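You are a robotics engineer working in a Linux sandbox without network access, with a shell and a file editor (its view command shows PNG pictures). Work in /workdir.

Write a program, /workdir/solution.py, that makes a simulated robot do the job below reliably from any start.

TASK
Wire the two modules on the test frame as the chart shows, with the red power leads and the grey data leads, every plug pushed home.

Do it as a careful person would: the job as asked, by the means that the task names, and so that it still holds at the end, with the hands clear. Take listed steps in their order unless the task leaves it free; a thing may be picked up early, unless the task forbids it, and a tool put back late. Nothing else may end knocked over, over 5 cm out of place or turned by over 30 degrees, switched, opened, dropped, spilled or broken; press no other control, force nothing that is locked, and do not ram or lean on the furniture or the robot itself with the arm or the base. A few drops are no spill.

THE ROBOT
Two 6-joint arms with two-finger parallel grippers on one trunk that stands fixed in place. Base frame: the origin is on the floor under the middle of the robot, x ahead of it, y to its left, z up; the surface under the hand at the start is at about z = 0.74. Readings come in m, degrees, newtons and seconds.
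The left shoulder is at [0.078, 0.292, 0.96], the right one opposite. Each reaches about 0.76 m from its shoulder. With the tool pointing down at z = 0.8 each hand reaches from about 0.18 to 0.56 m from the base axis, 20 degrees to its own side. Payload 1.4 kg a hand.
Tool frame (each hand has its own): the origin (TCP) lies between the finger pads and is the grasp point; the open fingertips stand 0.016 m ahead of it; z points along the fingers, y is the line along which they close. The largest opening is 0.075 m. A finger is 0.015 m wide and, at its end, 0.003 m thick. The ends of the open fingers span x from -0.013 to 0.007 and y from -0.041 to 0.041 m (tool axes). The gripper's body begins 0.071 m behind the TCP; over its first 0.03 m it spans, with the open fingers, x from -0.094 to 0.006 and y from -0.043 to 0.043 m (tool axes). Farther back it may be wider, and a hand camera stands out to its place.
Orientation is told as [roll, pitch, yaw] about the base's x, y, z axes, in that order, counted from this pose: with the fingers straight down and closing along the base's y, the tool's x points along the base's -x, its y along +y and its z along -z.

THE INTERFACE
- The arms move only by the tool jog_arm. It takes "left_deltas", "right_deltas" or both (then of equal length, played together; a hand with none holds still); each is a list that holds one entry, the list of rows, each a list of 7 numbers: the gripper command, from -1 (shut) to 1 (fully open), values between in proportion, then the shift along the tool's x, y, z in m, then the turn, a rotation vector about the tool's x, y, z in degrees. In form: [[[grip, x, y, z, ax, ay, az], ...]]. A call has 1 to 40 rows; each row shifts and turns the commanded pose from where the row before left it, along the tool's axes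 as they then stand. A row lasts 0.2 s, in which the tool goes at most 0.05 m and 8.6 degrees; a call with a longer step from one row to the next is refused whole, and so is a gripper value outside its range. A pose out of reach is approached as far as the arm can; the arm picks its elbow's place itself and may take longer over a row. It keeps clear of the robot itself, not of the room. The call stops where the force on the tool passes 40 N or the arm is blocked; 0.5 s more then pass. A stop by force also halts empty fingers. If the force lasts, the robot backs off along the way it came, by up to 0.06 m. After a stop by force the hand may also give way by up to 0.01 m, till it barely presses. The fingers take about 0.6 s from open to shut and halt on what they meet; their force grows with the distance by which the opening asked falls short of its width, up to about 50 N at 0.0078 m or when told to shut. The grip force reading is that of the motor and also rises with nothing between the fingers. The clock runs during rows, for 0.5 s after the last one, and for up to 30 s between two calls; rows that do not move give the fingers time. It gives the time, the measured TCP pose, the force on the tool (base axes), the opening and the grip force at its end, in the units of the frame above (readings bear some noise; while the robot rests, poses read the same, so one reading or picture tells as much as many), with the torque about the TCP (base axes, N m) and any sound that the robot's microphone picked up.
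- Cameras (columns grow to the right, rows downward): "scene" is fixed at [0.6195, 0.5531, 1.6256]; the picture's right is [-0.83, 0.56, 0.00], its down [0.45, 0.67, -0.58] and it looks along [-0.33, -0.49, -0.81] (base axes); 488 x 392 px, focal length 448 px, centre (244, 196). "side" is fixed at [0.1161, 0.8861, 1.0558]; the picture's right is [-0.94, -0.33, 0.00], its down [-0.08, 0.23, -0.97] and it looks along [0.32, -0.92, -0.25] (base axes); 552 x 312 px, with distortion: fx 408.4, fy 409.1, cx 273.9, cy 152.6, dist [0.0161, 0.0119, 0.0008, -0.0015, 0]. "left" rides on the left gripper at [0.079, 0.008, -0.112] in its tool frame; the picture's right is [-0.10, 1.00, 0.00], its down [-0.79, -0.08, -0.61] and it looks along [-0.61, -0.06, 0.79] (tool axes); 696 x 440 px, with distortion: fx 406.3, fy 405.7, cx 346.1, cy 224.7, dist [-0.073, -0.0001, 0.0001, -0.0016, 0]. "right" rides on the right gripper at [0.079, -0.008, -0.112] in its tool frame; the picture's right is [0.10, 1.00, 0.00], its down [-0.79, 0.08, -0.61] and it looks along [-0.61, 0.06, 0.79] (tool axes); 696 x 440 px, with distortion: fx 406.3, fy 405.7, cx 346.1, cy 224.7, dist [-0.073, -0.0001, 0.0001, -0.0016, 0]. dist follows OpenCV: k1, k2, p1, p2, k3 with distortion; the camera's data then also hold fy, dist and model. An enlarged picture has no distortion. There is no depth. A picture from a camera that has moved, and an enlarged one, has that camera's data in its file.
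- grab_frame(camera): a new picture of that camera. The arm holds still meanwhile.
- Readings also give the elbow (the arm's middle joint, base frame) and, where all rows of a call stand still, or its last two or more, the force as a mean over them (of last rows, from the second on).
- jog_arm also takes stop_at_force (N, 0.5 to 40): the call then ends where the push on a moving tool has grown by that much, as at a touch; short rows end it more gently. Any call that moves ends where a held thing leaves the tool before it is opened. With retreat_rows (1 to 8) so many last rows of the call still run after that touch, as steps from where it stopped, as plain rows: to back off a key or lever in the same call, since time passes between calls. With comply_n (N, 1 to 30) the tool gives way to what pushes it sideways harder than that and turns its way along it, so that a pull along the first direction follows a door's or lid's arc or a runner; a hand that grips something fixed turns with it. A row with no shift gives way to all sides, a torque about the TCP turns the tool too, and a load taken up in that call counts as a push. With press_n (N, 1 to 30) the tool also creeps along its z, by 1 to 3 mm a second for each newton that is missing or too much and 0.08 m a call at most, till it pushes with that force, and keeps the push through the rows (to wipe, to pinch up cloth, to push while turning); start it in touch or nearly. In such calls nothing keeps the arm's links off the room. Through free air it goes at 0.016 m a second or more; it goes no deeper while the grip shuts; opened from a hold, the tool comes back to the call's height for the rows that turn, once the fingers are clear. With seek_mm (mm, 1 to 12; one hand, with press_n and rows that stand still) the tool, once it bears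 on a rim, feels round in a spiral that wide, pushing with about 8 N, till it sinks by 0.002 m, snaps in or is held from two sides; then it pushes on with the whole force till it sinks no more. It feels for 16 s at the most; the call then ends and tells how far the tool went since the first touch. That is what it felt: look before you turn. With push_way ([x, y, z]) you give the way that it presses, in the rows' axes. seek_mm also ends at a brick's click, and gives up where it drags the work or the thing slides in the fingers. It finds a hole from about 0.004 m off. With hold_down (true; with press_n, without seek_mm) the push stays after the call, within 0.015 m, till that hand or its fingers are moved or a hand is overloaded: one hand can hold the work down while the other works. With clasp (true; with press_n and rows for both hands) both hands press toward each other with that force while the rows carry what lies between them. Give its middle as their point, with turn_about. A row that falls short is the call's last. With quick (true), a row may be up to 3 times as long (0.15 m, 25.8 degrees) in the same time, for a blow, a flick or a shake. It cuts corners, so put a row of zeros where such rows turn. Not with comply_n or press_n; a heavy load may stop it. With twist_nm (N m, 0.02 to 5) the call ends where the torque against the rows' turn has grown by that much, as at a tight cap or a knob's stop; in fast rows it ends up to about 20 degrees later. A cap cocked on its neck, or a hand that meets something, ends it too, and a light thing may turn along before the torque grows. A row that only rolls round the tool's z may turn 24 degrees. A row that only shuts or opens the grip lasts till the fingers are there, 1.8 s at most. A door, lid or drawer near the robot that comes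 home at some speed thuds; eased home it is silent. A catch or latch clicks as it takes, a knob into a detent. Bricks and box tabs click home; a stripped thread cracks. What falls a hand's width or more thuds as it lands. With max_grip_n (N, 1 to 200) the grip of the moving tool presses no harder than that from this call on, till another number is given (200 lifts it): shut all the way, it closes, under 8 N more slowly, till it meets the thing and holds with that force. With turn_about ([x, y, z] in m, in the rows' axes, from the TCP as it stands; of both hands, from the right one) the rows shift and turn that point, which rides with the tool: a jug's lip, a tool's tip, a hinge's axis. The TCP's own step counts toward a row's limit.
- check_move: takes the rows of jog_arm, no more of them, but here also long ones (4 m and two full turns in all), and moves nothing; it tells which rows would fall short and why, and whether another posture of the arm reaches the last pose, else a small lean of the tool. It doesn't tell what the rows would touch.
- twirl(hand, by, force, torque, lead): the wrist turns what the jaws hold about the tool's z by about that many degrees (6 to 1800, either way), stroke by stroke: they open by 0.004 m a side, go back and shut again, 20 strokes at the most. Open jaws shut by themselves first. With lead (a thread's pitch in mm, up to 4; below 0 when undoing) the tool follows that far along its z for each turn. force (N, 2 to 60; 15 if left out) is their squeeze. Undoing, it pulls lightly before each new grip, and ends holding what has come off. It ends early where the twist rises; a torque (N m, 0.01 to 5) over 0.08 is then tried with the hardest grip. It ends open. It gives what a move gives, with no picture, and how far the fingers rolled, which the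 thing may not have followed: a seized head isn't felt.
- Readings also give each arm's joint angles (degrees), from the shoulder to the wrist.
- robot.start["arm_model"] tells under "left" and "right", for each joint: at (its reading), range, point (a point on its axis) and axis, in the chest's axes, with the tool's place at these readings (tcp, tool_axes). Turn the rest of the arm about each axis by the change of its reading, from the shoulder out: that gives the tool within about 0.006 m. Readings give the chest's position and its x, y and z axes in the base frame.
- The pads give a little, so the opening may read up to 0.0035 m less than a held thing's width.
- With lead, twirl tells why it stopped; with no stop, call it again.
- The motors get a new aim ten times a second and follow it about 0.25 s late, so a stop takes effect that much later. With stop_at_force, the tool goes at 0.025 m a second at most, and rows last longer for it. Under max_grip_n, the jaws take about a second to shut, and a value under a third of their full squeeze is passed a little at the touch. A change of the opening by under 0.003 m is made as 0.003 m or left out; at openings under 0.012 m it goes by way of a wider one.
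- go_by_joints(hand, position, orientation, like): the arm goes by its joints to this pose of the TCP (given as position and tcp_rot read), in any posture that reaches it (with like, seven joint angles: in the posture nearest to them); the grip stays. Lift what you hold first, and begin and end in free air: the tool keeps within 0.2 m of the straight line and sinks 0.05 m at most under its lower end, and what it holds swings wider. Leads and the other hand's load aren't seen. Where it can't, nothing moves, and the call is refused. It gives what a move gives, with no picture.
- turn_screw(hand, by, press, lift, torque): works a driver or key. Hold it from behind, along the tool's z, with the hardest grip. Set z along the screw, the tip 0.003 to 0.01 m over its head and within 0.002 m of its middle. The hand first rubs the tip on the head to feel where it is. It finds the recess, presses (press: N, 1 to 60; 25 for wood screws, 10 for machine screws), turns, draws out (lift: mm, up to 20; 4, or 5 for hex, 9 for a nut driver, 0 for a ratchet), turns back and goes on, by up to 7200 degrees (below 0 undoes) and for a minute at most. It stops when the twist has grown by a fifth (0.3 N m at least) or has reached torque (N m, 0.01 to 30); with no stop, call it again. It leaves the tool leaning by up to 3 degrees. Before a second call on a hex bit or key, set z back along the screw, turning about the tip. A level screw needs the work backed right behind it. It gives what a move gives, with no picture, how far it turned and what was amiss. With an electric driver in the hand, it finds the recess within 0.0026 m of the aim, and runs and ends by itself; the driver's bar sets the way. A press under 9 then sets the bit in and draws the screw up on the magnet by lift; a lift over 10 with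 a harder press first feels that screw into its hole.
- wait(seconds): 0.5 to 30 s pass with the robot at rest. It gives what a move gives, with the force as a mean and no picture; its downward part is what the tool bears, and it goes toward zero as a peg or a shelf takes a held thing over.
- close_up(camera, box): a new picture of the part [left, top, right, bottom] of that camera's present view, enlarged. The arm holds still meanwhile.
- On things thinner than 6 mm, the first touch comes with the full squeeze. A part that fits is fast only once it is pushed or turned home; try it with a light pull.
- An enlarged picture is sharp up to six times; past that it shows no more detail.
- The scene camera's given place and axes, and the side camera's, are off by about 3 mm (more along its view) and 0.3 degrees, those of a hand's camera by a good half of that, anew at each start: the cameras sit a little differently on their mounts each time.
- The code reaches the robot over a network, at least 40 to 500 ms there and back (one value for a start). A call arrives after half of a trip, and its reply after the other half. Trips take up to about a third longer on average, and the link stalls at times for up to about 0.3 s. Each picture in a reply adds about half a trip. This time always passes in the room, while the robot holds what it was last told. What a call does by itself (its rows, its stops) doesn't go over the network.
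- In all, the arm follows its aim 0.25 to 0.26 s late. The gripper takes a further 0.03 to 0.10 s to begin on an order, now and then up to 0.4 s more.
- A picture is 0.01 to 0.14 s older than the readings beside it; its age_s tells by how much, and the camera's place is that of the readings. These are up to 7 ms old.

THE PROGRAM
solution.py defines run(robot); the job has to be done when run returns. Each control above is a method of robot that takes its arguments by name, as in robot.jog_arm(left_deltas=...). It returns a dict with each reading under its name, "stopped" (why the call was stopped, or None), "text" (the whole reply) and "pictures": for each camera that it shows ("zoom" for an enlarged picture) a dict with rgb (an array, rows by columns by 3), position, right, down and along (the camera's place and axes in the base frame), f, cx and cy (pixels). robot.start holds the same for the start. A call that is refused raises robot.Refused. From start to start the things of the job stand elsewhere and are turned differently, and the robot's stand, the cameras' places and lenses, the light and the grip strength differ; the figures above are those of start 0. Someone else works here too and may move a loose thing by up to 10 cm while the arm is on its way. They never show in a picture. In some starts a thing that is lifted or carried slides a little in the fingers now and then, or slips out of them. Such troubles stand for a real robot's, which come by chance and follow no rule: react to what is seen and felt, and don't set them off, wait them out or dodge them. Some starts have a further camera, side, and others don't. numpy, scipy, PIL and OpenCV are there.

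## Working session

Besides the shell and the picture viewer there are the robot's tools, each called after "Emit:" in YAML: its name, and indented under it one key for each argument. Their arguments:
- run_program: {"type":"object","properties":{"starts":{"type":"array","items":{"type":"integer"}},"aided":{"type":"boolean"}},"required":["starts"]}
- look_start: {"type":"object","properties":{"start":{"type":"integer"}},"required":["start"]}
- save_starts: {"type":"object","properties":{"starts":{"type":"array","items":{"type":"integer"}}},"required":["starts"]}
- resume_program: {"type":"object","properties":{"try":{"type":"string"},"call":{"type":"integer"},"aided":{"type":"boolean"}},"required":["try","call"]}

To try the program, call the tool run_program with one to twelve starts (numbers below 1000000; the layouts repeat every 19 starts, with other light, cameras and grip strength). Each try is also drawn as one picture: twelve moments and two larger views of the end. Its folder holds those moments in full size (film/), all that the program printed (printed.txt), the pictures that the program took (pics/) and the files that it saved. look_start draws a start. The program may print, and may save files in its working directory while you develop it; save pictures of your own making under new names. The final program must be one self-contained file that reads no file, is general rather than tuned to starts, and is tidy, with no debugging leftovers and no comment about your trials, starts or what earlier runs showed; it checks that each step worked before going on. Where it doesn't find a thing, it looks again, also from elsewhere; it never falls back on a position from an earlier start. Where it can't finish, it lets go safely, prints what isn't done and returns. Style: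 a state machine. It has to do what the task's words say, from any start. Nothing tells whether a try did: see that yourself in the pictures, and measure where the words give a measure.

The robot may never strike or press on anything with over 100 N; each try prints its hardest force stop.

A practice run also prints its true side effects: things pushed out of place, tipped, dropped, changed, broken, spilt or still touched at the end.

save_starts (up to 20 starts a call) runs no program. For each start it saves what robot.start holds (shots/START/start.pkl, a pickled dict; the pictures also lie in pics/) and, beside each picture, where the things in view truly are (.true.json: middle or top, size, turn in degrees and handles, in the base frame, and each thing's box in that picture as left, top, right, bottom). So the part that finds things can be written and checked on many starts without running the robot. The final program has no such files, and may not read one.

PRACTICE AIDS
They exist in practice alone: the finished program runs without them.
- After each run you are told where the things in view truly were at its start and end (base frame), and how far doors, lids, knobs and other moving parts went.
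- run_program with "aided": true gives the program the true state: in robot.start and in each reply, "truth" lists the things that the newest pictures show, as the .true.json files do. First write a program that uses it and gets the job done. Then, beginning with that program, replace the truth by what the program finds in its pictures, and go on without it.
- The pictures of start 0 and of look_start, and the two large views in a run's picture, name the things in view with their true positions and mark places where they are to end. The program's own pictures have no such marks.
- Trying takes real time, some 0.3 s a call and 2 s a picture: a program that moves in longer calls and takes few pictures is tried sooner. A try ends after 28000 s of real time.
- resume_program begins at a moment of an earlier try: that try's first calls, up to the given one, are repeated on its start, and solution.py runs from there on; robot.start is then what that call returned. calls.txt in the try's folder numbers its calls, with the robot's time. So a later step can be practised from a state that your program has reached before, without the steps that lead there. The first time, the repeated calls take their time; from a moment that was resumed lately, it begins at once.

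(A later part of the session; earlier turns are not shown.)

Emit:
run_program:
  starts: [777521,319964,925552,448331,861640,923201,813800,661896,38014,581700,968123,312000]

```text
start 777521: the program ran to its end; ended at 826 s after 618 calls; force stops 1, the hardest at 44 N; side effects: none; picture: runs/056_start777521/film.png
truly, at the start (base frame, m): red power lead middle [0.33, 0.305, 0.743]; power plug middle [0.219, 0.343, 0.746], turned -102.0 degrees; power plug middle [0.215, 0.301, 0.746], turned -97.0 degrees; red power lead middle [0.293, 0.18, 0.743]; power plug middle [0.18, 0.186, 0.746], turned -84.0 degrees; power plug middle [0.18, 0.141, 0.746], turned -74.0 degrees; grey data lead middle [0.453, -0.263, 0.743]; data plug middle [0.338, -0.245, 0.746], turned -88.0 degrees; data plug middle [0.339, -0.287, 0.746], turned -88.0 degrees; grey data lead middle [0.48, -0.396, 0.743]; data plug middle [0.364, -0.398, 0.746], turned -79.0 degrees; data plug middle [0.373, -0.439, 0.746], turned -79.0 degrees; relay middle [0.305, 0.495, 0.752], turned -89.0 degrees; wiring chart middle [0.692, -0.092, 0.873], turned -98.0 degrees; fuse middle [0.225, 0.545, 0.752], turned -87.0 degrees
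truly, at the end (base frame, m): red power lead middle [0.405, 0.131, 0.881]; power plug middle [0.322, 0.113, 0.793], turned -91.0 degrees; power plug middle [0.422, 0.072, 0.789], turned -90.0 degrees; red power lead middle [0.425, -0.013, 0.807]; power plug middle [0.422, -0.092, 0.789], turned -88.0 degrees; power plug middle [0.322, 0.017, 0.793], turned -89.0 degrees; grey data lead middle [0.456, -0.012, 0.818]; data plug middle [0.422, -0.14, 0.789], turned -89.0 degrees; data plug middle [0.422, 0.12, 0.789], turned -91.0 degrees; grey data lead middle [0.42, -0.072, 0.837]; data plug middle [0.322, -0.131, 0.787], turned -90.0 degrees; data plug middle [0.422, -0.044, 0.789], turned -90.0 degrees; relay middle [0.305, 0.495, 0.752], turned -89.0 degrees; fuse middle [0.225, 0.545, 0.752], turned -87.0 degrees; receiver card middle [0.305, 0.57, 0.749], turned -94.0 degrees; fuse middle [0.225, 0.6, 0.752], turned -91.0 degrees
All leads are plugged in.

start 319964: the program ran to its end; ended at 973 s after 680 calls; force stops 0; side effects: none; picture: runs/056_start319964/film.png
truly, at the start (base frame, m): red power lead middle [0.519, 0.306, 0.743]; power plug middle [0.416, 0.358, 0.746], turned -106.0 degrees; power plug middle [0.404, 0.318, 0.746], turned -106.0 degrees; red power lead middle [0.586, 0.239, 0.743]; power plug middle [0.47, 0.25, 0.746], turned -85.0 degrees; power plug middle [0.474, 0.208, 0.746], turned -85.0 degrees; grey data lead middle [0.383, -0.2, 0.745]; data plug middle [0.298, -0.142, 0.746], turned -60.0 degrees; data plug middle [0.319, -0.179, 0.746], turned -60.0 degrees; grey data lead middle [0.514, -0.418, 0.743]; data plug middle [0.426, -0.342, 0.746], turned -120.0 degrees; data plug middle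 [0.405, -0.378, 0.746], turned -120.0 degrees; relay middle [0.405, 0.495, 0.752], turned -89.0 degrees
truly, at the end (base frame, m): red power lead middle [0.504, 0.131, 0.883]; power plug middle [0.422, 0.113, 0.793], turned -90.0 degrees; power plug middle [0.522, 0.072, 0.789], turned -89.0 degrees; red power lead middle [0.532, -0.018, 0.812]; power plug middle [0.522, -0.092, 0.789], turned -89.0 degrees; power plug middle [0.422, 0.017, 0.793], turned -90.0 degrees; grey data lead middle [0.508, -0.029, 0.802]; data plug middle [0.522, 0.12, 0.789], turned -91.0 degrees; data plug middle [0.522, -0.14, 0.789], turned -91.0 degrees; grey data lead middle [0.51, -0.049, 0.81]; data plug middle [0.422, -0.131, 0.787], turned -90.0 degrees; data plug middle [0.522, -0.044, 0.789], turned -90.0 degrees; fuse middle [0.325, 0.545, 0.752], turned -87.0 degrees; relay middle [0.405, 0.495, 0.752], turned -89.0 degrees; fuse middle [0.325, 0.6, 0.752], turned -91.0 degrees; receiver card middle [0.405, 0.57, 0.749], turned -94.0 degrees
All leads are plugged in.

start 925552: the program ran to its end; ended at 1037 s after 702 calls; force stops 0; side effects: none; picture: runs/056_start925552/film.png
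truly, at the start (base frame, m): red power lead middle [0.446, 0.267, 0.743]; power plug middle [0.36, 0.345, 0.746], turned -122.0 degrees; power plug middle [0.338, 0.31, 0.746], turned -122.0 degrees; red power lead middle [0.323, 0.195, 0.743]; power plug middle [0.209, 0.216, 0.746], turned -90.0 degrees; power plug middle [0.209, 0.175, 0.746], turned -90.0 degrees; grey data lead middle [0.325, -0.25, 0.743]; data plug middle [0.215, -0.214, 0.746], turned -98.0 degrees; data plug middle [0.209, -0.256, 0.746], turned -98.0 degrees; grey data lead middle [0.311, -0.401, 0.743]; data plug middle [0.211, -0.343, 0.746], turned -109.0 degrees; data plug middle [0.197, -0.383, 0.746], turned -109.0 degrees; wiring chart middle [0.684, 0.107, 0.873], turned -80.0 degrees; relay middle [0.305, 0.495, 0.752], turned -89.0 degrees
truly, at the end (base frame, m): red power lead middle [0.405, 0.132, 0.881]; power plug middle [0.322, 0.113, 0.793], turned -90.0 degrees; power plug middle [0.422, 0.072, 0.789], turned -89.0 degrees; red power lead middle [0.427, -0.008, 0.809]; power plug middle [0.422, -0.092, 0.789], turned -89.0 degrees; power plug middle [0.322, 0.017, 0.793], turned -91.0 degrees; grey data lead middle [0.457, -0.01, 0.82]; data plug middle [0.422, -0.14, 0.789], turned -89.0 degrees; data plug middle [0.422, 0.12, 0.789], turned -91.0 degrees; grey data lead middle [0.412, -0.056, 0.815]; data plug middle [0.322, -0.131, 0.787], turned -89.0 degrees; data plug middle [0.422, -0.044, 0.789], turned -90.0 degrees; relay middle [0.305, 0.495, 0.752], turned -89.0 degrees; fuse middle [0.225, 0.545, 0.752], turned -87.0 degrees; power supply middle [0.475, 0.575, 0.755], turned -87.0 degrees
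Setback: the plug isn't where it was seen
Setback: the plug isn't where it was seen
All leads are plugged in.

start 448331: the program ran to its end; ended at 1232 s after 873 calls; force stops 0; side effects: none; picture: runs/056_start448331/film.png
truly, at the start (base frame, m): red power lead middle [0.422, 0.229, 0.743]; power plug middle [0.321, 0.285, 0.746], turned -109.0 degrees; power plug middle [0.307, 0.246, 0.746], turned -109.0 degrees; red power lead middle [0.345, 0.158, 0.743]; power plug middle [0.229, 0.152, 0.746], turned -77.0 degrees; power plug middle [0.239, 0.111, 0.746], turned -77.0 degrees; grey data lead middle [0.392, -0.334, 0.743]; data plug middle [0.277, -0.325, 0.746], turned -84.0 degrees; data plug middle [0.281, -0.366, 0.746], turned -84.0 degrees; grey data lead middle [0.299, -0.431, 0.743]; data plug middle [0.196, -0.377, 0.746], turned -107.0 degrees; data plug middle [0.184, -0.417, 0.746], turned -107.0 degrees; wiring chart middle [0.665, -0.112, 0.873], turned -87.0 degrees
truly, at the end (base frame, m): red power lead middle [0.402, 0.027, 0.886]; power plug middle [0.322, 0.013, 0.793], turned -90.0 degrees; power plug middle [0.422, -0.028, 0.789], turned -90.0 degrees; red power lead middle [0.416, -0.106, 0.803]; power plug middle [0.422, -0.192, 0.789], turned -88.0 degrees; power plug middle [0.323, -0.083, 0.793], turned -90.0 degrees; grey data lead middle [0.456, -0.111, 0.816]; data plug middle [0.422, -0.24, 0.789], turned -89.0 degrees; data plug middle [0.422, 0.02, 0.789], turned -91.0 degrees; grey data lead middle [0.423, -0.227, 0.804]; data plug middle [0.422, -0.144, 0.789], turned -90.0 degrees; data plug middle [0.322, -0.231, 0.787], turned -90.0 degrees; hub board middle [0.385, 0.475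, 0.75], turned -87.0 degrees; power supply middle [0.475, 0.475, 0.755], turned -87.0 degrees
Setback: the plug can't be turned in the hand
All leads are plugged in.

start 861640: the program ran to its end; ended at 1680 s after 1009 calls; force stops 0; side effects: none; picture: runs/056_start861640/film.png
truly, at the start (base frame, m): red power lead middle [0.353, 0.358, 0.743]; power plug middle [0.239, 0.335, 0.746], turned -68.0 degrees; power plug middle [0.255, 0.296, 0.746], turned -68.0 degrees; red power lead middle [0.283, 0.173, 0.745]; power plug middle [0.218, 0.141, 0.746], turned -111.0 degrees; power plug middle [0.203, 0.101, 0.746], turned -111.0 degrees; grey data lead middle [0.363, -0.203, 0.743]; data plug middle [0.244, -0.204, 0.746], turned -65.0 degrees; data plug middle [0.262, -0.242, 0.746], turned -65.0 degrees; grey data lead middle [0.481, -0.403, 0.743]; data plug middle [0.383, -0.341, 0.746], turned -112.0 degrees; data plug middle [0.368, -0.38, 0.746], turned -112.0 degrees; wiring chart middle [0.676, 0.027, 0.873], turned -84.0 degrees; relay middle [0.305, 0.495, 0.752], turned -89.0 degrees
truly, at the end (base frame, m): red power lead middle [0.415, 0.135, 0.849]; power plug middle [0.421, 0.074, 0.792], turned -90.0 degrees; power plug middle [0.323, 0.113, 0.793], turned -91.0 degrees; red power lead middle [0.424, -0.007, 0.791]; power plug middle [0.323, 0.017, 0.793], turned -90.0 degrees; power plug middle [0.422, -0.092, 0.789], turned 90.0 degrees; grey data lead middle [0.472, -0.015, 0.793]; data plug middle [0.422, 0.12, 0.789], turned -89.0 degrees; data plug middle [0.422, -0.14, 0.789], turned -89.0 degrees; grey data lead middle [0.408, -0.048, 0.805]; data plug middle [0.322, -0.131, 0.787], turned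 -89.0 degrees; data plug middle [0.422, -0.044, 0.789], turned -90.0 degrees; relay middle [0.305, 0.495, 0.752], turned -89.0 degrees; power supply middle [0.475, 0.575, 0.755], turned -87.0 degrees
Setback: the plug can't be turned in the hand
Setback: the plug can't be turned in the hand
Setback: the plug can't be turned in the hand
Setback: the fingers hold too little of the plug
Setback: the plug isn't where it was seen
Setback: the plug isn't where it was seen
Setback: the plug isn't where it was seen
Setback: the plug can't be turned in the hand
Setback: the plug can't be turned in the hand
All leads are plugged in.

start 923201: the program ran to its end; ended at 1029 s after 635 calls; force stops 0; side effects: none; picture: runs/056_start923201/film.png
truly, at the start (base frame, m): red power lead middle [0.535, 0.412, 0.743]; power plug middle [0.419, 0.407, 0.746], turned -77.0 degrees; power plug middle [0.429, 0.366, 0.746], turned -77.0 degrees; red power lead middle [0.355, 0.199, 0.743]; power plug middle [0.239, 0.2, 0.746], turned -80.0 degrees; power plug middle [0.246, 0.159, 0.746], turned -80.0 degrees; grey data lead middle [0.456, -0.229, 0.743]; data plug middle [0.34, -0.238, 0.746], turned -75.0 degrees; data plug middle [0.351, -0.278, 0.746], turned -75.0 degrees; grey data lead middle [0.367, -0.329, 0.743]; data plug middle [0.268, -0.266, 0.746], turned -110.0 degrees; data plug middle [0.254, -0.305, 0.746], turned -110.0 degrees; wiring chart middle [0.745, -0.032, 0.873], turned -96.0 degrees; relay middle [0.355, 0.495, 0.752], turned -89.0 degrees
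truly, at the end (base frame, m): red power lead middle [0.447, 0.121, 0.892]; power plug middle [0.372, 0.113, 0.793], turned -90.0 degrees; power plug middle [0.472, 0.072, 0.789], turned -90.0 degrees; red power lead middle [0.475, -0.01, 0.809]; power plug middle [0.472, -0.092, 0.789], turned -88.0 degrees; power plug middle [0.372, 0.017, 0.793], turned -90.0 degrees; grey data lead middle [0.517, 0.001, 0.815]; data plug middle [0.472, -0.14, 0.789], turned -90.0 degrees; data plug middle [0.472, 0.12, 0.789], turned -91.0 degrees; grey data lead middle [0.454, -0.042, 0.806]; data plug middle [0.372, -0.131, 0.787], turned -89.0 degrees; data plug middle [0.472, -0.044, 0.789], turned -90.0 degrees; relay middle [0.355, 0.495, 0.752], turned -89.0 degrees; fuse middle [0.275, 0.545, 0.752], turned -87.0 degrees; fuse middle [0.275, 0.6, 0.752], turned -91.0 degrees; receiver card middle [0.355, 0.57, 0.749], turned -94.0 degrees
All leads are plugged in.

start 813800: the program ran to its end; ended at 1037 s after 629 calls; force stops 0; side effects: none; picture: runs/056_start813800/film.png
truly, at the start (base frame, m): red power lead middle [0.379, 0.304, 0.743]; power plug middle [0.299, 0.387, 0.746], turned -126.0 degrees; power plug middle [0.274, 0.353, 0.746], turned -126.0 degrees; red power lead middle [0.37, 0.237, 0.747]; power plug middle [0.275, 0.292, 0.746], turned -119.0 degrees; power plug middle [0.254, 0.256, 0.746], turned -119.0 degrees; grey data lead middle [0.479, -0.168, 0.745]; data plug middle [0.363, -0.165, 0.746], turned -77.0 degrees; data plug middle [0.372, -0.206, 0.746], turned -77.0 degrees; grey data lead middle [0.449, -0.222, 0.743]; data plug middle [0.346, -0.274, 0.746], turned -53.0 degrees; data plug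 middle [0.371, -0.308, 0.746], turned -53.0 degrees
truly, at the end (base frame, m): red power lead middle [0.453, 0.179, 0.884]; power plug middle [0.372, 0.163, 0.793], turned -90.0 degrees; power plug middle [0.472, 0.122, 0.789], turned -90.0 degrees; red power lead middle [0.471, 0.029, 0.801]; power plug middle [0.472, -0.042, 0.789], turned -89.0 degrees; power plug middle [0.373, 0.067, 0.793], turned -90.0 degrees; grey data lead middle [0.457, 0.019, 0.803]; data plug middle [0.472, -0.09, 0.789], turned -91.0 degrees; data plug middle [0.472, 0.17, 0.789], turned -91.0 degrees; grey data lead middle [0.468, -0.007, 0.817]; data plug middle [0.373, -0.081, 0.787], turned -90.0 degrees; data plug middle [0.471, 0.008, 0.791], turned -90.0 degrees; relay middle [0.355, 0.545, 0.752], turned -89.0 degrees; hub board middle [0.435, 0.625, 0.75], turned -87.0 degrees
All leads are plugged in.

start 661896: the program ran to its end; ended at 1095 s after 753 calls; force stops 1, the hardest at 40 N; side effects: none; picture: runs/056_start661896/film.png
truly, at the start (base frame, m): red power lead middle [0.374, 0.322, 0.743]; power plug middle [0.26, 0.301, 0.746], turned -69.0 degrees; power plug middle [0.275, 0.262, 0.746], turned -69.0 degrees; red power lead middle [0.498, 0.154, 0.743]; power plug middle [0.398, 0.211, 0.746], turned -112.0 degrees; power plug middle [0.382, 0.173, 0.746], turned -112.0 degrees; grey data lead middle [0.321, -0.239, 0.745]; data plug middle [0.24, -0.16, 0.746], turned -86.0 degrees; data plug middle [0.243, -0.202, 0.746], turned -86.0 degrees; grey data lead middle [0.357, -0.308, 0.743]; data plug middle [0.25, -0.263, 0.746], turned -103.0 degrees; data plug middle [0.241, -0.304, 0.746], turned -102.0 degrees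; relay middle [0.355, 0.445, 0.752], turned -89.0 degrees; fuse middle [0.275, 0.495, 0.752], turned -87.0 degrees
truly, at the end (base frame, m): red power lead middle [0.46, 0.085, 0.875]; power plug middle [0.373, 0.063, 0.793], turned -90.0 degrees; power plug middle [0.472, 0.022, 0.79], turned -89.0 degrees; red power lead middle [0.471, -0.06, 0.811]; power plug middle [0.472, -0.142, 0.789], turned -88.0 degrees; power plug middle [0.372, -0.033, 0.793], turned -89.0 degrees; grey data lead middle [0.485, -0.06, 0.798]; data plug middle [0.472, 0.07, 0.789], turned -90.0 degrees; data plug middle [0.472, -0.19, 0.789], turned -90.0 degrees; grey data lead middle [0.453, -0.096, 0.815]; data plug middle [0.372, -0.181, 0.787], turned -90.0 degrees; data plug middle [0.472, -0.094, 0.789], turned -91.0 degrees; relay middle [0.355, 0.445, 0.752], turned -89.0 degrees; fuse middle [0.275, 0.495, 0.752], turned -87.0 degrees
Setback: the plug isn't where it was seen
Setback: the plug isn't where it was seen
Setback: stopped in row 4 (right hand): the force on the tool passed its limit at 40 N (the readings are from after the stop); the commanded pose is now the measured one
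All leads are plugged in.

start 38014: the program ran to its end; ended at 1003 s after 639 calls; force stops 0; side effects: none; picture: runs/056_start38014/film.png
truly, at the start (base frame, m): red power lead middle [0.532, 0.244, 0.743]; power plug middle [0.445, 0.32, 0.746], turned -121.0 degrees; power plug middle [0.423, 0.284, 0.746], turned -121.0 degrees; red power lead middle [0.353, 0.147, 0.76]; power plug middle [0.256, 0.205, 0.746], turned -101.0 degrees; power plug middle [0.248, 0.164, 0.746], turned -101.0 degrees; grey data lead middle [0.375, -0.26, 0.743]; data plug middle [0.279, -0.195, 0.746], turned -114.0 degrees; data plug middle [0.262, -0.233, 0.746], turned -114.0 degrees; grey data lead middle [0.402, -0.42, 0.743]; data plug middle [0.301, -0.362, 0.746], turned -110.0 degrees; data plug middle [0.287, -0.402, 0.746], turned -110.0 degrees
truly, at the end (base frame, m): red power lead middle [0.453, 0.128, 0.884]; power plug middle [0.372, 0.113, 0.793], turned -90.0 degrees; power plug middle [0.472, 0.072, 0.789], turned -90.0 degrees; red power lead middle [0.46, -0.045, 0.795]; power plug middle [0.472, -0.092, 0.789], turned -90.0 degrees; power plug middle [0.372, 0.017, 0.793], turned -89.0 degrees; grey data lead middle [0.508, -0.012, 0.814]; data plug middle [0.473, -0.14, 0.789], turned -89.0 degrees; data plug middle [0.472, 0.12, 0.789], turned -91.0 degrees; grey data lead middle [0.479, -0.09, 0.813]; data plug middle [0.372, -0.13, 0.787], turned -89.0 degrees; data plug middle [0.472, -0.044, 0.789], turned -90.0 degrees; relay middle [0.355, 0.495, 0.752], turned -89.0 degrees; fuse middle [0.275, 0.545, 0.752], turned -87.0 degrees; fuse middle [0.275, 0.6, 0.752], turned -91.0 degrees; receiver card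 middle [0.355, 0.57, 0.749], turned -94.0 degrees
All leads are plugged in.

start 581700: the program ran to its end; ended at 1069 s after 680 calls; force stops 0; side effects: none; picture: runs/056_start581700/film.png
truly, at the start (base frame, m): red power lead middle [0.381, 0.318, 0.743]; power plug middle [0.298, 0.273, 0.746], turned -82.0 degrees; power plug middle [0.303, 0.231, 0.746], turned -82.0 degrees; red power lead middle [0.497, 0.245, 0.743]; power plug middle [0.397, 0.297, 0.746], turned -115.0 degrees; power plug middle [0.38, 0.259, 0.746], turned -115.0 degrees; grey data lead middle [0.398, -0.142, 0.744]; data plug middle [0.292, -0.103, 0.746], turned -60.0 degrees; data plug middle [0.313, -0.14, 0.746], turned -60.0 degrees; grey data lead middle [0.515, -0.253, 0.743]; data plug middle [0.4, -0.268, 0.746], turned -72.0 degrees; data plug middle [0.413, -0.308, 0.746], turned -72.0 degrees
truly, at the end (base frame, m): red power lead middle [0.492, 0.212, 0.821]; power plug middle [0.422, 0.163, 0.793], turned -91.0 degrees; power plug middle [0.522, 0.122, 0.789], turned -88.0 degrees; red power lead middle [0.524, 0.036, 0.803]; power plug middle [0.522, -0.042, 0.789], turned -89.0 degrees; power plug middle [0.422, 0.067, 0.793], turned -90.0 degrees; grey data lead middle [0.51, 0.023, 0.802]; data plug middle [0.522, 0.17, 0.789], turned -91.0 degrees; data plug middle [0.522, -0.089, 0.789], turned -91.0 degrees; grey data lead middle [0.513, -0.012, 0.825]; data plug middle [0.422, -0.081, 0.787], turned -89.0 degrees; data plug middle [0.521, 0.006, 0.79], turned -90.0 degrees; fuse middle [0.325, 0.595, 0.752], turned -87.0 degrees; relay middle [0.405, 0.545, 0.752], turned -89.0 degrees; fuse middle [0.325, 0.65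, 0.752], turned -91.0 degrees; receiver card middle [0.405, 0.62, 0.749], turned -94.0 degrees
All leads are plugged in.

start 968123: the program ran to its end; ended at 948 s after 625 calls; force stops 0; side effects: none; picture: runs/056_start968123/film.png
truly, at the start (base frame, m): red power lead middle [0.36, 0.154, 0.743]; power plug middle [0.262, 0.217, 0.746], turned -113.0 degrees; power plug middle [0.246, 0.178, 0.746], turned -113.0 degrees; red power lead middle [0.341, 0.09, 0.745]; power plug middle [0.24, 0.049, 0.746], turned -69.0 degrees; power plug middle [0.255, 0.01, 0.746], turned -69.0 degrees; grey data lead middle [0.383, -0.34, 0.743]; data plug middle [0.271, -0.31, 0.746], turned -95.0 degrees; data plug middle [0.268, -0.352, 0.746], turned -95.0 degrees; grey data lead middle [0.431, -0.473, 0.743]; data plug middle [0.317, -0.452, 0.746], turned -90.0 degrees; data plug middle [0.317, -0.494, 0.746], turned -90.0 degrees; relay middle [0.355, 0.395, 0.752], turned -89.0 degrees; wiring chart middle [0.695, 0.027, 0.873], turned -83.0 degrees
truly, at the end (base frame, m): red power lead middle [0.458, 0.036, 0.874]; power plug middle [0.372, 0.013, 0.793], turned -90.0 degrees; power plug middle [0.472, -0.028, 0.789], turned -90.0 degrees; red power lead middle [0.47, -0.122, 0.801]; power plug middle [0.472, -0.192, 0.789], turned 91.0 degrees; power plug middle [0.372, -0.083, 0.793], turned -90.0 degrees; grey data lead middle [0.507, -0.112, 0.817]; data plug middle [0.472, -0.24, 0.789], turned -90.0 degrees; data plug middle [0.472, 0.02, 0.789], turned -91.0 degrees; grey data lead middle [0.46, -0.152, 0.817]; data plug middle [0.372, -0.231, 0.787], turned -89.0 degrees; data plug middle [0.472, -0.144,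 0.789], turned -89.0 degrees; fuse middle [0.275, 0.445, 0.752], turned -87.0 degrees; relay middle [0.355, 0.395, 0.752], turned -89.0 degrees; fuse middle [0.275, 0.5, 0.752], turned -91.0 degrees; receiver card middle [0.355, 0.47, 0.749], turned -94.0 degrees
All leads are plugged in.

start 312000: the program ran to its end; ended at 1542 s after 854 calls; force stops 1, the hardest at 40 N; side effects: none; picture: runs/056_start312000/film.png
truly, at the start (base frame, m): red power lead middle [0.401, 0.383, 0.744]; power plug middle [0.306, 0.449, 0.746], turned -116.0 degrees; power plug middle [0.288, 0.411, 0.746], turned -113.0 degrees; red power lead middle [0.427, 0.318, 0.744]; power plug middle [0.315, 0.286, 0.746], turned -66.0 degrees; power plug middle [0.334, 0.25, 0.746], turned -62.0 degrees; grey data lead middle [0.308, -0.136, 0.745]; data plug middle [0.212, -0.069, 0.746], turned -95.0 degrees; data plug middle [0.208, -0.111, 0.746], turned -95.0 degrees; grey data lead middle [0.311, -0.211, 0.743]; data plug middle [0.192, -0.219, 0.746], turned -55.0 degrees; data plug middle [0.215, -0.254, 0.746], turned -55.0 degrees; wiring chart middle [0.66, 0.105, 0.873], turned -79.0 degrees; relay middle [0.305, 0.545, 0.752], turned -89.0 degrees; fuse middle [0.225, 0.595, 0.752], turned -87.0 degrees; hub board middle [0.385, 0.625, 0.75], turned -87.0 degrees
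truly, at the end (base frame, m): red power lead middle [0.395, 0.195, 0.865]; power plug middle [0.322, 0.163, 0.793], turned 89.0 degrees; power plug middle [0.422, 0.122, 0.789], turned 91.0 degrees; red power lead middle [0.423, 0.033, 0.799]; power plug middle [0.422, -0.042, 0.789], turned -89.0 degrees; power plug middle [0.322, 0.067, 0.793], turned -91.0 degrees; grey data lead middle [0.405, 0.022, 0.794]; data plug middle [0.422, -0.09, 0.789], turned -91.0 degrees; data plug middle [0.422, 0.17, 0.789], turned -91.0 degrees; grey data lead middle [0.424, -0.063, 0.803]; data plug middle [0.322, -0.08, 0.787], turned -89.0 degrees; data plug middle [0.422, 0.006, 0.789], turned -90.0 degrees; relay middle [0.305, 0.545, 0.752], turned -89.0 degrees; fuse middle [0.225, 0.595, 0.752], turned -87.0 degrees; hub board middle [0.385, 0.625, 0.75], turned -87.0 degrees
Setback: the plug can't be turned in the hand
Setback: the plug can't be turned in the hand
All leads are plugged in.
```

```bash
cd /workdir; FULL=1 w/s 056 861640 813800 581700 661896 | cut -c1-250
```

```text
== 056_start861640
35 S d(-78,-193,h25,t5,r1)q0l10 H85(7,12) pv51 !!51:can't be turned in the hand!! lay_down54
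58 S d(20,-241,h-8,t-1,r0)q0l30 H61(3,19) pv74 pr89 H25(-7,20) f6.9| (-1.3,-0.3) t-0.9,-0.1,1.9| * F-0.4| OK:green OUT
115 S d(74,-221,h49,t22,r7)q0l15 H84(14,17) pv130 !!130:can't be turned in the hand!! lay_down133
137 S d(-5,-226,h23,t7,r-179)q2l20 H69(6,15) pv152 pr167 H37(-3,23) f7.5| (-1.0,0.1) t-1.4,-0.1,3.7| * F-0.9| OK:blue IN
193 S p(-120,111,h-21,t-1,r-1)q0l5 H87(8,12) pv215 !!215:can't be turned in the hand!! lay_down218
222 S p(-120,45,h-10,t23,r-0)q0l40 H55(1,19) pv242 pr257 H31(-8,24) !!264:the fingers hold too little of the plug!! lay_down267
271 S p(-51,201,h10,t-2,r0)q0l20 H70(6,15) pv293 pr310 H31(-2,22) pv317 pr330 H26(-5,24) pv337 pr350 H18(-5,23) f8.3| (-0.4,1.2) t-1.0,0.3,5.0| * F0.1| OK:A
382 S p(-62,169,h-100,t28,r149)q9l99 slide392 !!400:isn't where it was seen!!
404 S p(-63,170,h-100,t28,r149)q9l99 slide414 !!422:isn't where it was seen!!
426 S start_over434
434 G <pop> lay_out440 pr445 H18(-3,11) f8.7| (-0.4,0.1) t-1.6,-0.0,4.7| * F-0.2| OK:A
469 S p(38,273,h58,t-2,r16)q0l25 H66(8,21) pv486 pr501 H36(0,25) f7.5| (-0.2,0.4) t-0.9,0.4,3.8| * F-0.4| OK:green 5 V
525 G <pop> pr531 H19(-4,12) f8.1| (-1.4,0.1) t-1.0,0.1,4.4| * F-0.2| OK:C
557 S p(-69,332,h31,t-0,r-1)q9l99 slide566 !!575:isn't where it was seen!!
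579 S p(-82,348,h32,t-0,r-1)q9l99 slide588 p(-68,362,h35,t-3,r-0)q0l15 H71(7,16) pv604 pr621 H18(-3,21) f9.7| (-0.7,0.4) t-1.6,0.4,4.6| * F-0.2| OK:blue 5 V
651 S p(78,204,h-45,t13,r-0)q0l0 H94(17,11) pv664 !!664:can't be turned in the hand!! lay_down667
671 S p(43,221,h-34,t10,r0)q0l5 H90(9,12) pv684 !!684:can't be turned in the hand!! lay_down687
691 S start_over695
695 G <pop> lay_out701 pr706 H17(-4,16) f8.6| (-0.2,-0.2) t-1.1,0.0,4.1| * F-0.2| OK:blue 5 V
730 S p(50,258,h-50,t1,r-0)q0l10 H82(9,14) pv743 pr762 H28(-6,19) pv769 pr781 H16(-9,19) f7.4| (-1.5,0.2) * t-1.6,0.2,0.6| OK:A
806 S d(61,-331,h-22,t1,r0)q0l35 H65(5,18) pv821 pr837 H18(-5,18) f7.3| (-0.8,0.6) t-0.8,0.5,3.6| * F-0.3| OK:Y
863 S d(45,-318,h67,t1,r0)q0l35 H65(4,17) pv876 pr893 H22(-6,18) f7.5| (-1.5,0.3) t-1.1,0.5,6.4| * F-0.3| OK:green IN
925 V green OUT=-0.2| green 5 V=0.5| Y=0.4| green IN=-0.4| blue IN=0.6| C=1.3| C=1.4|
940 G press_again945 OK:C
950 V blue IN=0.5| C=1.0| blue 5 V=0.3| A=1.8| A=1.4|
960 G press_again965 OK:A
970 V blue IN=0.6| C=1.0| blue 5 V=None| blue 5 V=None|
978 G press_again983 OK:blue 5 V
988 V blue IN=0.0| C=1.1| blue 5 V=None| blue 5 V=None| A=0.9| green OUT=0.0| green 5 V=0.4| Y=0.3| green IN=0.5| finish1007 END1008
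== 056_start813800
32 S d(-7,-205,h12,t2,r0)q0l15 H78(9,14) lay_out48 pv54 pr72 H14(-3,18) f7.3| (-0.7,0.1) t-0.7,0.2,5.6| * F-0.2| OK:green OUT
98 S d(-11,-251,h15,t2,r-0)q0l20 H76(8,14) pv113 pr131 H17(-4,18) f7.6| (-0.5,0.4) t-1.3,0.1,6.3| * F-0.1| OK:X
157 G <pop> pr164 H19(-2,13) f8.5| (-0.3,0.2) t-1.3,0.0,3.8| * F-0.0| OK:blue IN
188 S p(-117,216,h-29,t2,r-0)q0l15 H80(7,15) pv210 pr228 H14(-5,22) f7.8| (-0.4,-0.3) t-1.1,-0.3,4.0| * F-0.3| OK:A
252 S p(-53,230,h-26,t-2,r4)q0l10 H80(8,15) pv271 pr288 H21(-3,21) f7.9| (-0.8,0.3) t-1.1,0.3,4.3| * F-0.3| OK:green 5 V
320 G <pop> pr326 H19(-2,12) f8.9| (-0.0,0.3) t-1.4,0.6,2.3| * F-0.0| OK:C
350 S p(-97,315,h-36,t-3,r0)q0l30 H54(2,17) pv366 pr380 H20(-5,20) f8.0| (-0.6,-0.2) t-0.6,0.1,4.6| * F-0.2| OK:blue 5 V
410 S p(52,226,h-28,t-1,r13)q0l20 H68(7,16) pv423 pr439 H16(-3,21) f8.3| (-1.4,-1.0) t-1.1,0.7,3.8| * F0.1| OK:A
471 S d(-25,-314,h37,t2,r1)q0l35 H57(5,18) pv486 pr501 H23(-4,19) f7.8| (-0.2,0.5) t-0.8,0.1,1.7| * F-0.1| OK:Y
525 S d(15,-310,h55,t5,r0)q0l35 H59(8,18) pv538 pr553 H21(-1,20) f8.7| (-1.2,-0.9) t-1.5,-0.2,6.2| * F-0.2| OK:green IN
585 V green OUT=0.5| green 5 V=0.2| Y=1.2| green IN=None| green IN=None|
595 G press_again601 OK:green IN
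606 V blue IN=0.9| C=1.3| blue 5 V=0.1| A=0.9| green OUT=0.1| green 5 V=0.3| Y=1.3| Y=1.0| green IN=None| green IN=None| finish627 END628
== 056_start581700
32 S d(-107,-178,h30,t1,r0)q0l15 H77(8,15) pv54 pr72 H23(-5,17) f8.1| (-0.2,-0.0) t-1.3,0.1,5.0| * F-0.4| OK:green OUT
102 S d(19,-184,h57,t10,r0)q9l99 slide110 d(11,-212,h61,t-0,r0)q0l0 H79(11,11) pv126 pr145 H13(0,17) f8.7| (-1.1,-0.4) t-0.8,-0.3,6.3| * F-1.1| OK:X
173 G <pop> pr180 H20(-3,11) f8.4| (-0.8,0.3) t-0.8,0.2,5.1| * F-0.1| OK:blue IN
204 S p(-41,220,h-25,t-3,r0)q0l5 H85(9,13) lay_out224 pv230 pr249 H11(-3,22) f7.7| (-0.4,0.4) t-1.0,0.2,3.6| * F-0.2| OK:A
275 S p(-62,301,h-33,t-2,r2)q0l30 H59(5,19) pv292 pr306 H38(-0,22) f7.9| (-1.2,0.4) t-1.0,-0.1,6.1| * F-0.6| OK:green 5 V
336 G <pop> pr342 H18(-3,12) f8.7| (-1.2,-0.1) t-0.8,0.5,1.7| * F-0.1| OK:C
370 S p(-118,191,h7,t-3,r0)q0l10 H80(9,15) pv386 pr405 H18(-3,21) f8.5| (-1.4,0.2) t-1.4,0.1,5.0| * F-0.4| OK:blue 5 V
433 S p(12,183,h-25,t-1,r-0)q9l99 slide439 p(23,205,h-34,t-3,r0)q0l-10 H95(10,11) pv455 pr476 H15(-4,21) f8.6| (-0.8,-0.1) t-1.5,0.5,6.4| * F0.0| OK:A
502 S d(-20,-309,h17,t3,r0)q0l30 H65(6,18) pv517 pr533 H17(-4,20) f7.3| (-1.2,0.1) t-0.8,0.2,4.8| * F-0.0| OK:Y
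561 S d(10,-303,h53,t5,r1)q0l30 H58(5,16) pv574 pr588 H32(-2,20) f8.5| (-1.2,0.5) t-1.6,0.8,7.4| (-0.1,-0.2) t-0.4,0.3,6.4| * F0.5| OK:green IN
627 V green OUT=None| green OUT=None|
631 G press_again636 OK:green OUT
641 V green OUT=1.0| green 5 V=0.8| Y=0.3| green IN=None| green IN=None|
651 G press_again656 OK:green IN
661 V green OUT=0.9| green 5 V=0.9| Y=0.1| green IN=-0.5| blue IN=0.2| C=0.6| blue 5 V=0.2| A=0.7| finish678 END679
== 056_start661896
32 S !!45:isn't where it was seen!!
49 S d(-127,-142,h4,t3,r1)q0l15 H71(7,15) pv70 pr88 H30(-6,18) f8.0| (-0.4,-0.1) t-1.3,-0.1,3.5| * F-0.6| OK:green OUT
112 S d(-22,-184,h46,t5,r-0)q9l99 slide124 d(-15,-198,h50,t-1,r0)q9l99 slide132 !!142:isn't where it was seen!!
146 S d(-5,-196,h53,t5,r-0)q9l99 slide161 !!166:row 4 (right hand): the force on the tool passed its limit !!
169 S start_over182
182 G <pop> lay_out188 pr193 H18(-3,13) f8.4| (-0.4,-0.3) t-1.2,0.3,4.4| * F-0.2| OK:green OUT
221 S d(14,-288,h93,t-2,r16)q0l25 H64(6,22) pv240 pr254 H37(-5,22) f7.7| (-0.9,-0.4) t-1.4,0.3,4.7| * F-0.1| OK:blue IN
280 S p(12,234,h-22,t-2,r0)q0l0 H90(9,12) pv299 pr319 H12(-4,22) f7.2| (-0.9,0.2) t-0.9,0.2,1.5| * F-0.4| OK:A
347 S p(19,265,h-52,t5,r0)q0l25 H66(7,17) pv364 pr380 H12(-2,21) f8.7| (-1.6,0.1) t-1.5,0.7,6.4| * F-0.8| OK:C
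406 G <pop> pr413 H20(-2,12) f8.2| (-0.4,0.1) t-0.9,0.1,4.4| * F-0.1| OK:green 5 V
437 G <pop> pr444 H18(-3,11) f8.5| (-0.9,-1.8) t-1.1,0.1,1.6| * F-0.2| OK:C
476 S p(-97,322,h21,t-2,r-0)q0l30 H56(5,18) pv493 pr508 H18(-3,21) f8.6| (-2.1,-0.2) * t-2.1,0.4,0.4| OK:blue 5 V
537 S p(41,226,h-25,t-3,r17)q0l15 H73(7,17) pv550 pr567 H15(-4,21) f7.9| (-0.8,0.4) t-2.2,-0.1,3.8| * F0.1| OK:A
595 S d(-121,-203,h-12,t-3,r175)q2l25 H64(4,21) pv616 pr632 H20(-5,19) f7.3| (-1.2,-0.2) t-2.8,0.3,7.7| (-0.9,-0.2) t-2.0,0.0,7.6| (-0.2,-0.2) t-0.6,0.2,3.7| * F0.1| OK:Y
678 S d(-41,-223,h17,t7,r0)q0l20 H70(8,15) pv691 pr708 H25(-3,18) f8.2| (-0.8,-0.1) t-0.9,0.3,4.6| * F-0.3| OK:green IN
732 V green OUT=0.9| green 5 V=None| green 5 V=0.2| Y=0.2| green IN=0.2| blue IN=0.9| C=0.7| blue 5 V=1.2| A=1.2| finish751 END752
```

```bash
cd /workdir; awk -F'[][]' '$2>=553' runs/056_start813800/log.txt | grep -v "frame \[" | cut -c1-170 | head -70; D=runs/056_start813800; ls $D/v5[6-9]* $D/v6*
```

```text
[553] present right green IN
[560]   plug [ 99.9 -34.9  72.6] [-157.7   87.    23.2] 0.93 86 0.2s 
[560]   held lean 21.2 [-1.1 -0.1 20. ] open 25.1
[560] feel right green IN
[562]   jog  [-2.1 -0.8 14.1] 25.1  
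[564]   miss [ 0.2 -0.1 -0.1  5.6 -1.2 -8.7] [-3.  -3.3  3. ] true h 
[564] insert right green IN
[568]   miss [ -0.1   0.2  -0.3  -0.5   2.7 -11.3] [-3.7 -3.1  0.9] true h 
[570]   miss [ 0.1  0.3 -0.2  1.   0.4 -7.6] [3.7 5.1 0.6] true h 
[572]   miss [ -0.2  -0.1  -0.2  -1.    1.  -10.9] [-3.3 -2.3  0.3] true h 
[574]   miss [  0.2  -0.2   0.2  -1.4  -0.9 -11.1] [-4.5 -2.7  0.5] true h 
[576]   miss [  0.2  -0.2   0.2  -1.2  -0.9 -10.4] [ 0.3 -0.4  1.6] true h 
[577]   jog  [-0.2  1.8 17.6] 25.1  
[579]   miss [ 0.1 -0.3 -0.1 -1.5 -0.2 -6.2] [1.5 1.7 5.3] true h 
[580]   jog  [-0.3  0.4 25.9] 25.1 snap 
[581]   jog  [-0.8  1.7 14.9] 25.1  
[582]   miss [ 0.3  0.2 -0.5 -1.4 -0.1  0.2] [-0.8  1.7 14.9] true h 
[582] release right green IN
[585] choose right green IN
[585] verify right green IN
[587]   seated fit [ 0.5  0.4  0.3  0.1  0.3 -0.5] 0.91
[587]   seated green OUT 0.00046476579286836017
[589]   seated fit [-0.2  0.6 -0.5  0.   0.1 -0.2] 0.93
[589]   seated green 5 V 0.0001685236517673383
[591]   seated fit [ 0.1  1.4 -0.8  0.1  0.1 -1.2] 0.96
[591]   seated Y 0.001243539960629314
[593]   seated fit [ 0.2 -0.1 -0.4  0.1  0.2 -1.8] 0.38
[593]   seated green IN None
[595]   seated fit [-0.2  0.2 -1.5  0.   0.2 -1.3] 0.51
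[595]   seated green IN None
[595] grip right green IN
[601] press_again left green IN
[602]   jog  [ 0.6 -0.1 27.6] 25.3  
[603]   jog  [-5.5  3.2 11.3] 25.3  
[603] release left green IN
[606] choose left green IN
[606] verify left green IN
[608]   seated fit [-0.6  0.2  0.7  0.  -0.3 -0.9] 0.79
[608]   seated blue IN 0.000885561142875968
[610]   seated fit [ 0.4  1.2  0.6 -0.1  0.3 -1.3] 0.92
[610]   seated C 0.001251869795209526
[612]   seated fit [-0.1  0.3 -0.2 -0.   0.  -0.1] 0.96
[612]   seated blue 5 V 0.00012595358881906105
[614]   seated fit [ 0.2  1.6  0.6 -0.1  0.1 -0.9] 0.96
[614]   seated A 0.0009372652300844164
[617]   seated fit [ 0.5  0.4  0.5  0.1  0.3 -0.1] 0.89
[617]   seated green OUT 6.395331284658745e-05
[619]   seated fit [-0.1  0.8 -0.5  0.1  0.2 -0.3] 0.95
[619]   seated green 5 V 0.0003078135539961169
[621]   seated fit [-0.1  1.8 -1.2  0.   0.  -1.3] 0.95
[621]   seated Y 0.0013170759140483934
[623]   seated fit [ 0.1  1.8  0.2 -0.1  0.4 -1. ] 0.91
[623]   seated Y 0.001003826019708498
[625]   seated fit [-1.3  0.3 -0.3  0.1  0.5 -1.8] 0.41
[625]   seated green IN None
[627]   seated fit [-0.  -0.9 -1.3 -0.   0.2 -0.6] 0.43
[627]   seated green IN None
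[627] choose right green IN
[627] finish right green IN
runs/056_start813800/v560.jpg
runs/056_start813800/v564.jpg
runs/056_start813800/v568.jpg
runs/056_start813800/v570.jpg
runs/056_start813800/v572.jpg
runs/056_start813800/v574.jpg
runs/056_start813800/v576.jpg
runs/056_start813800/v579.jpg
runs/056_start813800/v582.jpg
runs/056_start813800/v587.jpg
runs/056_start813800/v589.jpg
runs/056_start813800/v591.jpg
runs/056_start813800/v593.jpg
runs/056_start813800/v595.jpg
runs/056_start813800/v598.jpg
runs/056_start813800/v608.jpg
runs/056_start813800/v610.jpg
runs/056_start813800/v612.jpg
runs/056_start813800/v614.jpg
runs/056_start813800/v617.jpg
runs/056_start813800/v619.jpg
runs/056_start813800/v621.jpg
runs/056_start813800/v623.jpg
runs/056_start813800/v625.jpg
runs/056_start813800/v627.jpg
runs/056_start813800/v629s.jpg
```

```bash
cd /workdir; D=runs/056_start813800; w/m 2 1 $D/v582.jpg $D/v593.jpg $D/v595.jpg $D/v625.jpg $D/v627.jpg $D/v629s.jpg
```

```text
(no output)
```

View /workdir/w/a.png

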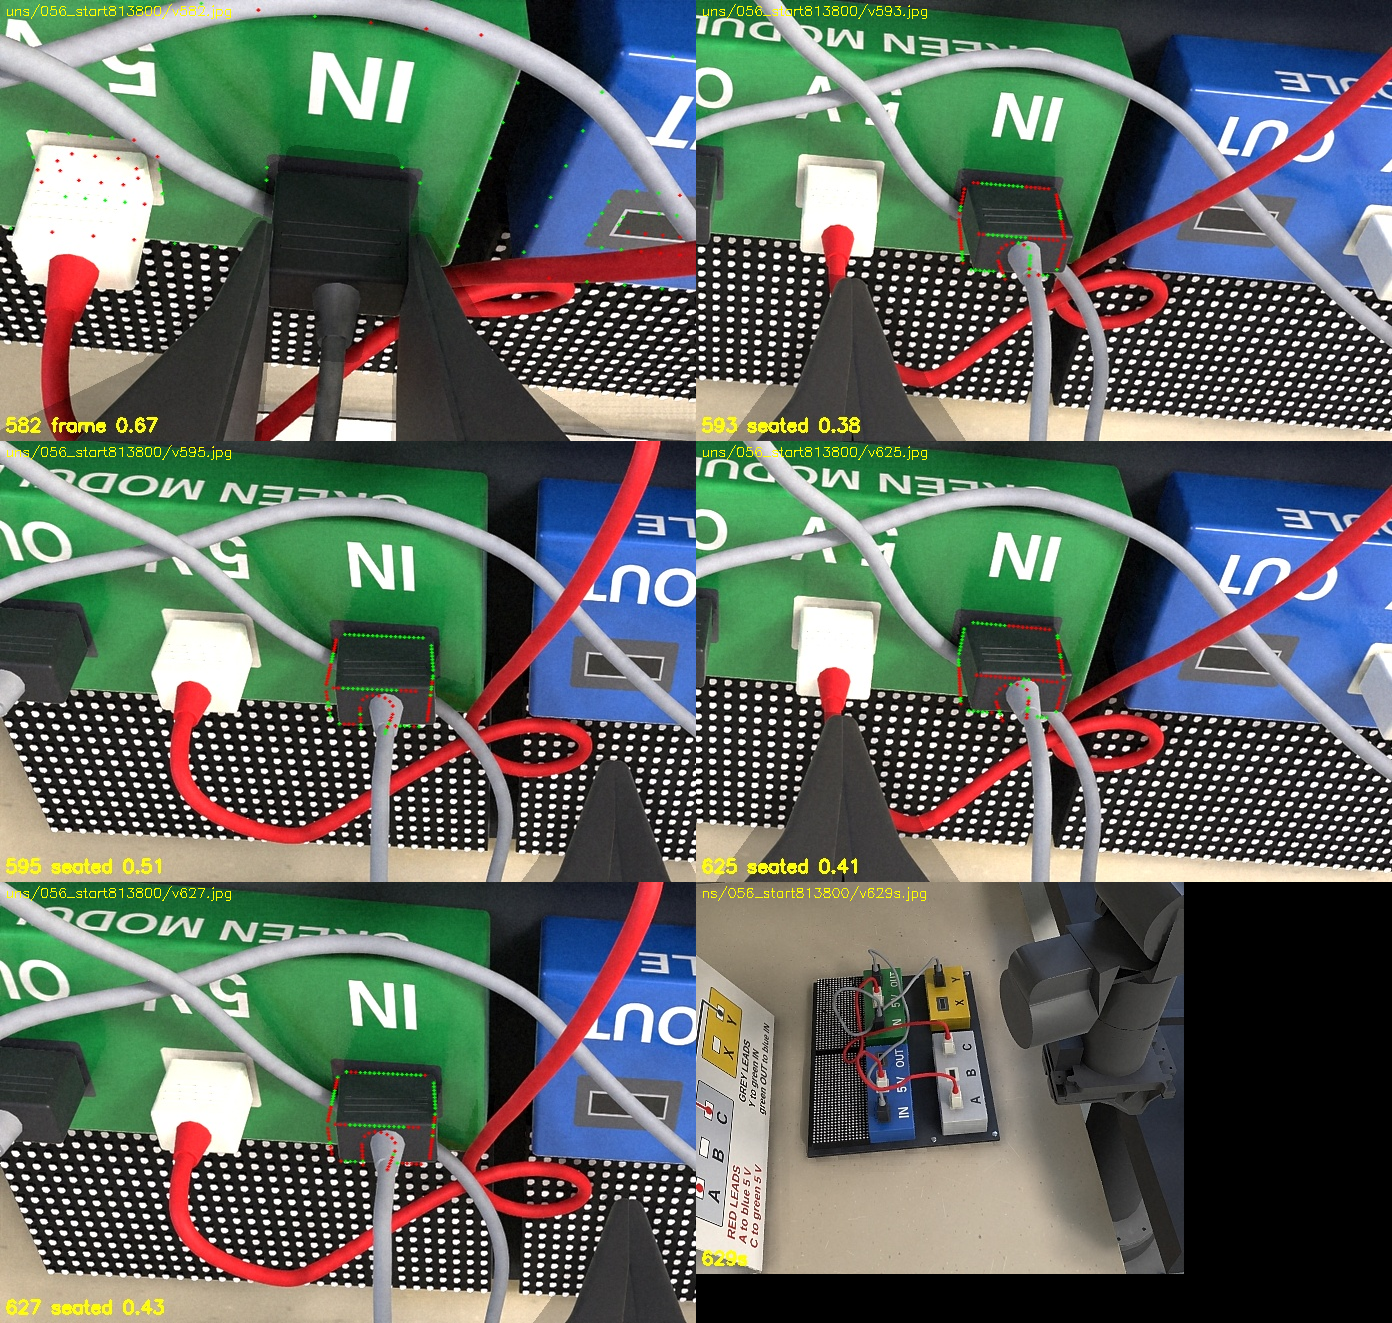

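```bash
cd /workdir; D=runs/056_start861640; E=runs/056_start581700; ls $D/v7[0-9]* $D/v9[5-9]* $E/v5[89]* $E/v6* | xargs -n1 basename | tr '\n' ' '; w/m 2 1 $D/v956.jpg $D/v994.jpg $D/v996.jpg $D/v1009s.jpg $E/v649.jpg $E/v651.jpg
```

```text
v590.jpg v595.jpg v599.jpg v603.jpg v606.jpg v610.jpg v612.jpg v614.jpg v616.jpg v618.jpg v621.jpg v624.jpg v629.jpg v631.jpg v633.jpg v643.jpg v645.jpg v647.jpg v649.jpg v651.jpg v653.jpg v663.jpg v665.jpg v667.jpg v669.jpg v672.jpg v674.jpg v676.jpg v678.jpg v680s.jpg v708.jpg v713.jpg v717.jpg v721.jpg v724.jpg v727.jpg v732.jpg v733.jpg v734s.jpg v736.jpg v738.jpg v743.jpg v745.jpg v764.jpg v769.jpg v771.jpg v783.jpg v788.jpg v792.jpg v796.jpg v798.jpg v952.jpg v954.jpg v956.jpg v958.jpg v960.jpg v962.jpg v972.jpg v974.jpg v976.jpg v978.jpg v980.jpg v990.jpg v992.jpg v994.jpg v996.jpg v998.jpg 
```

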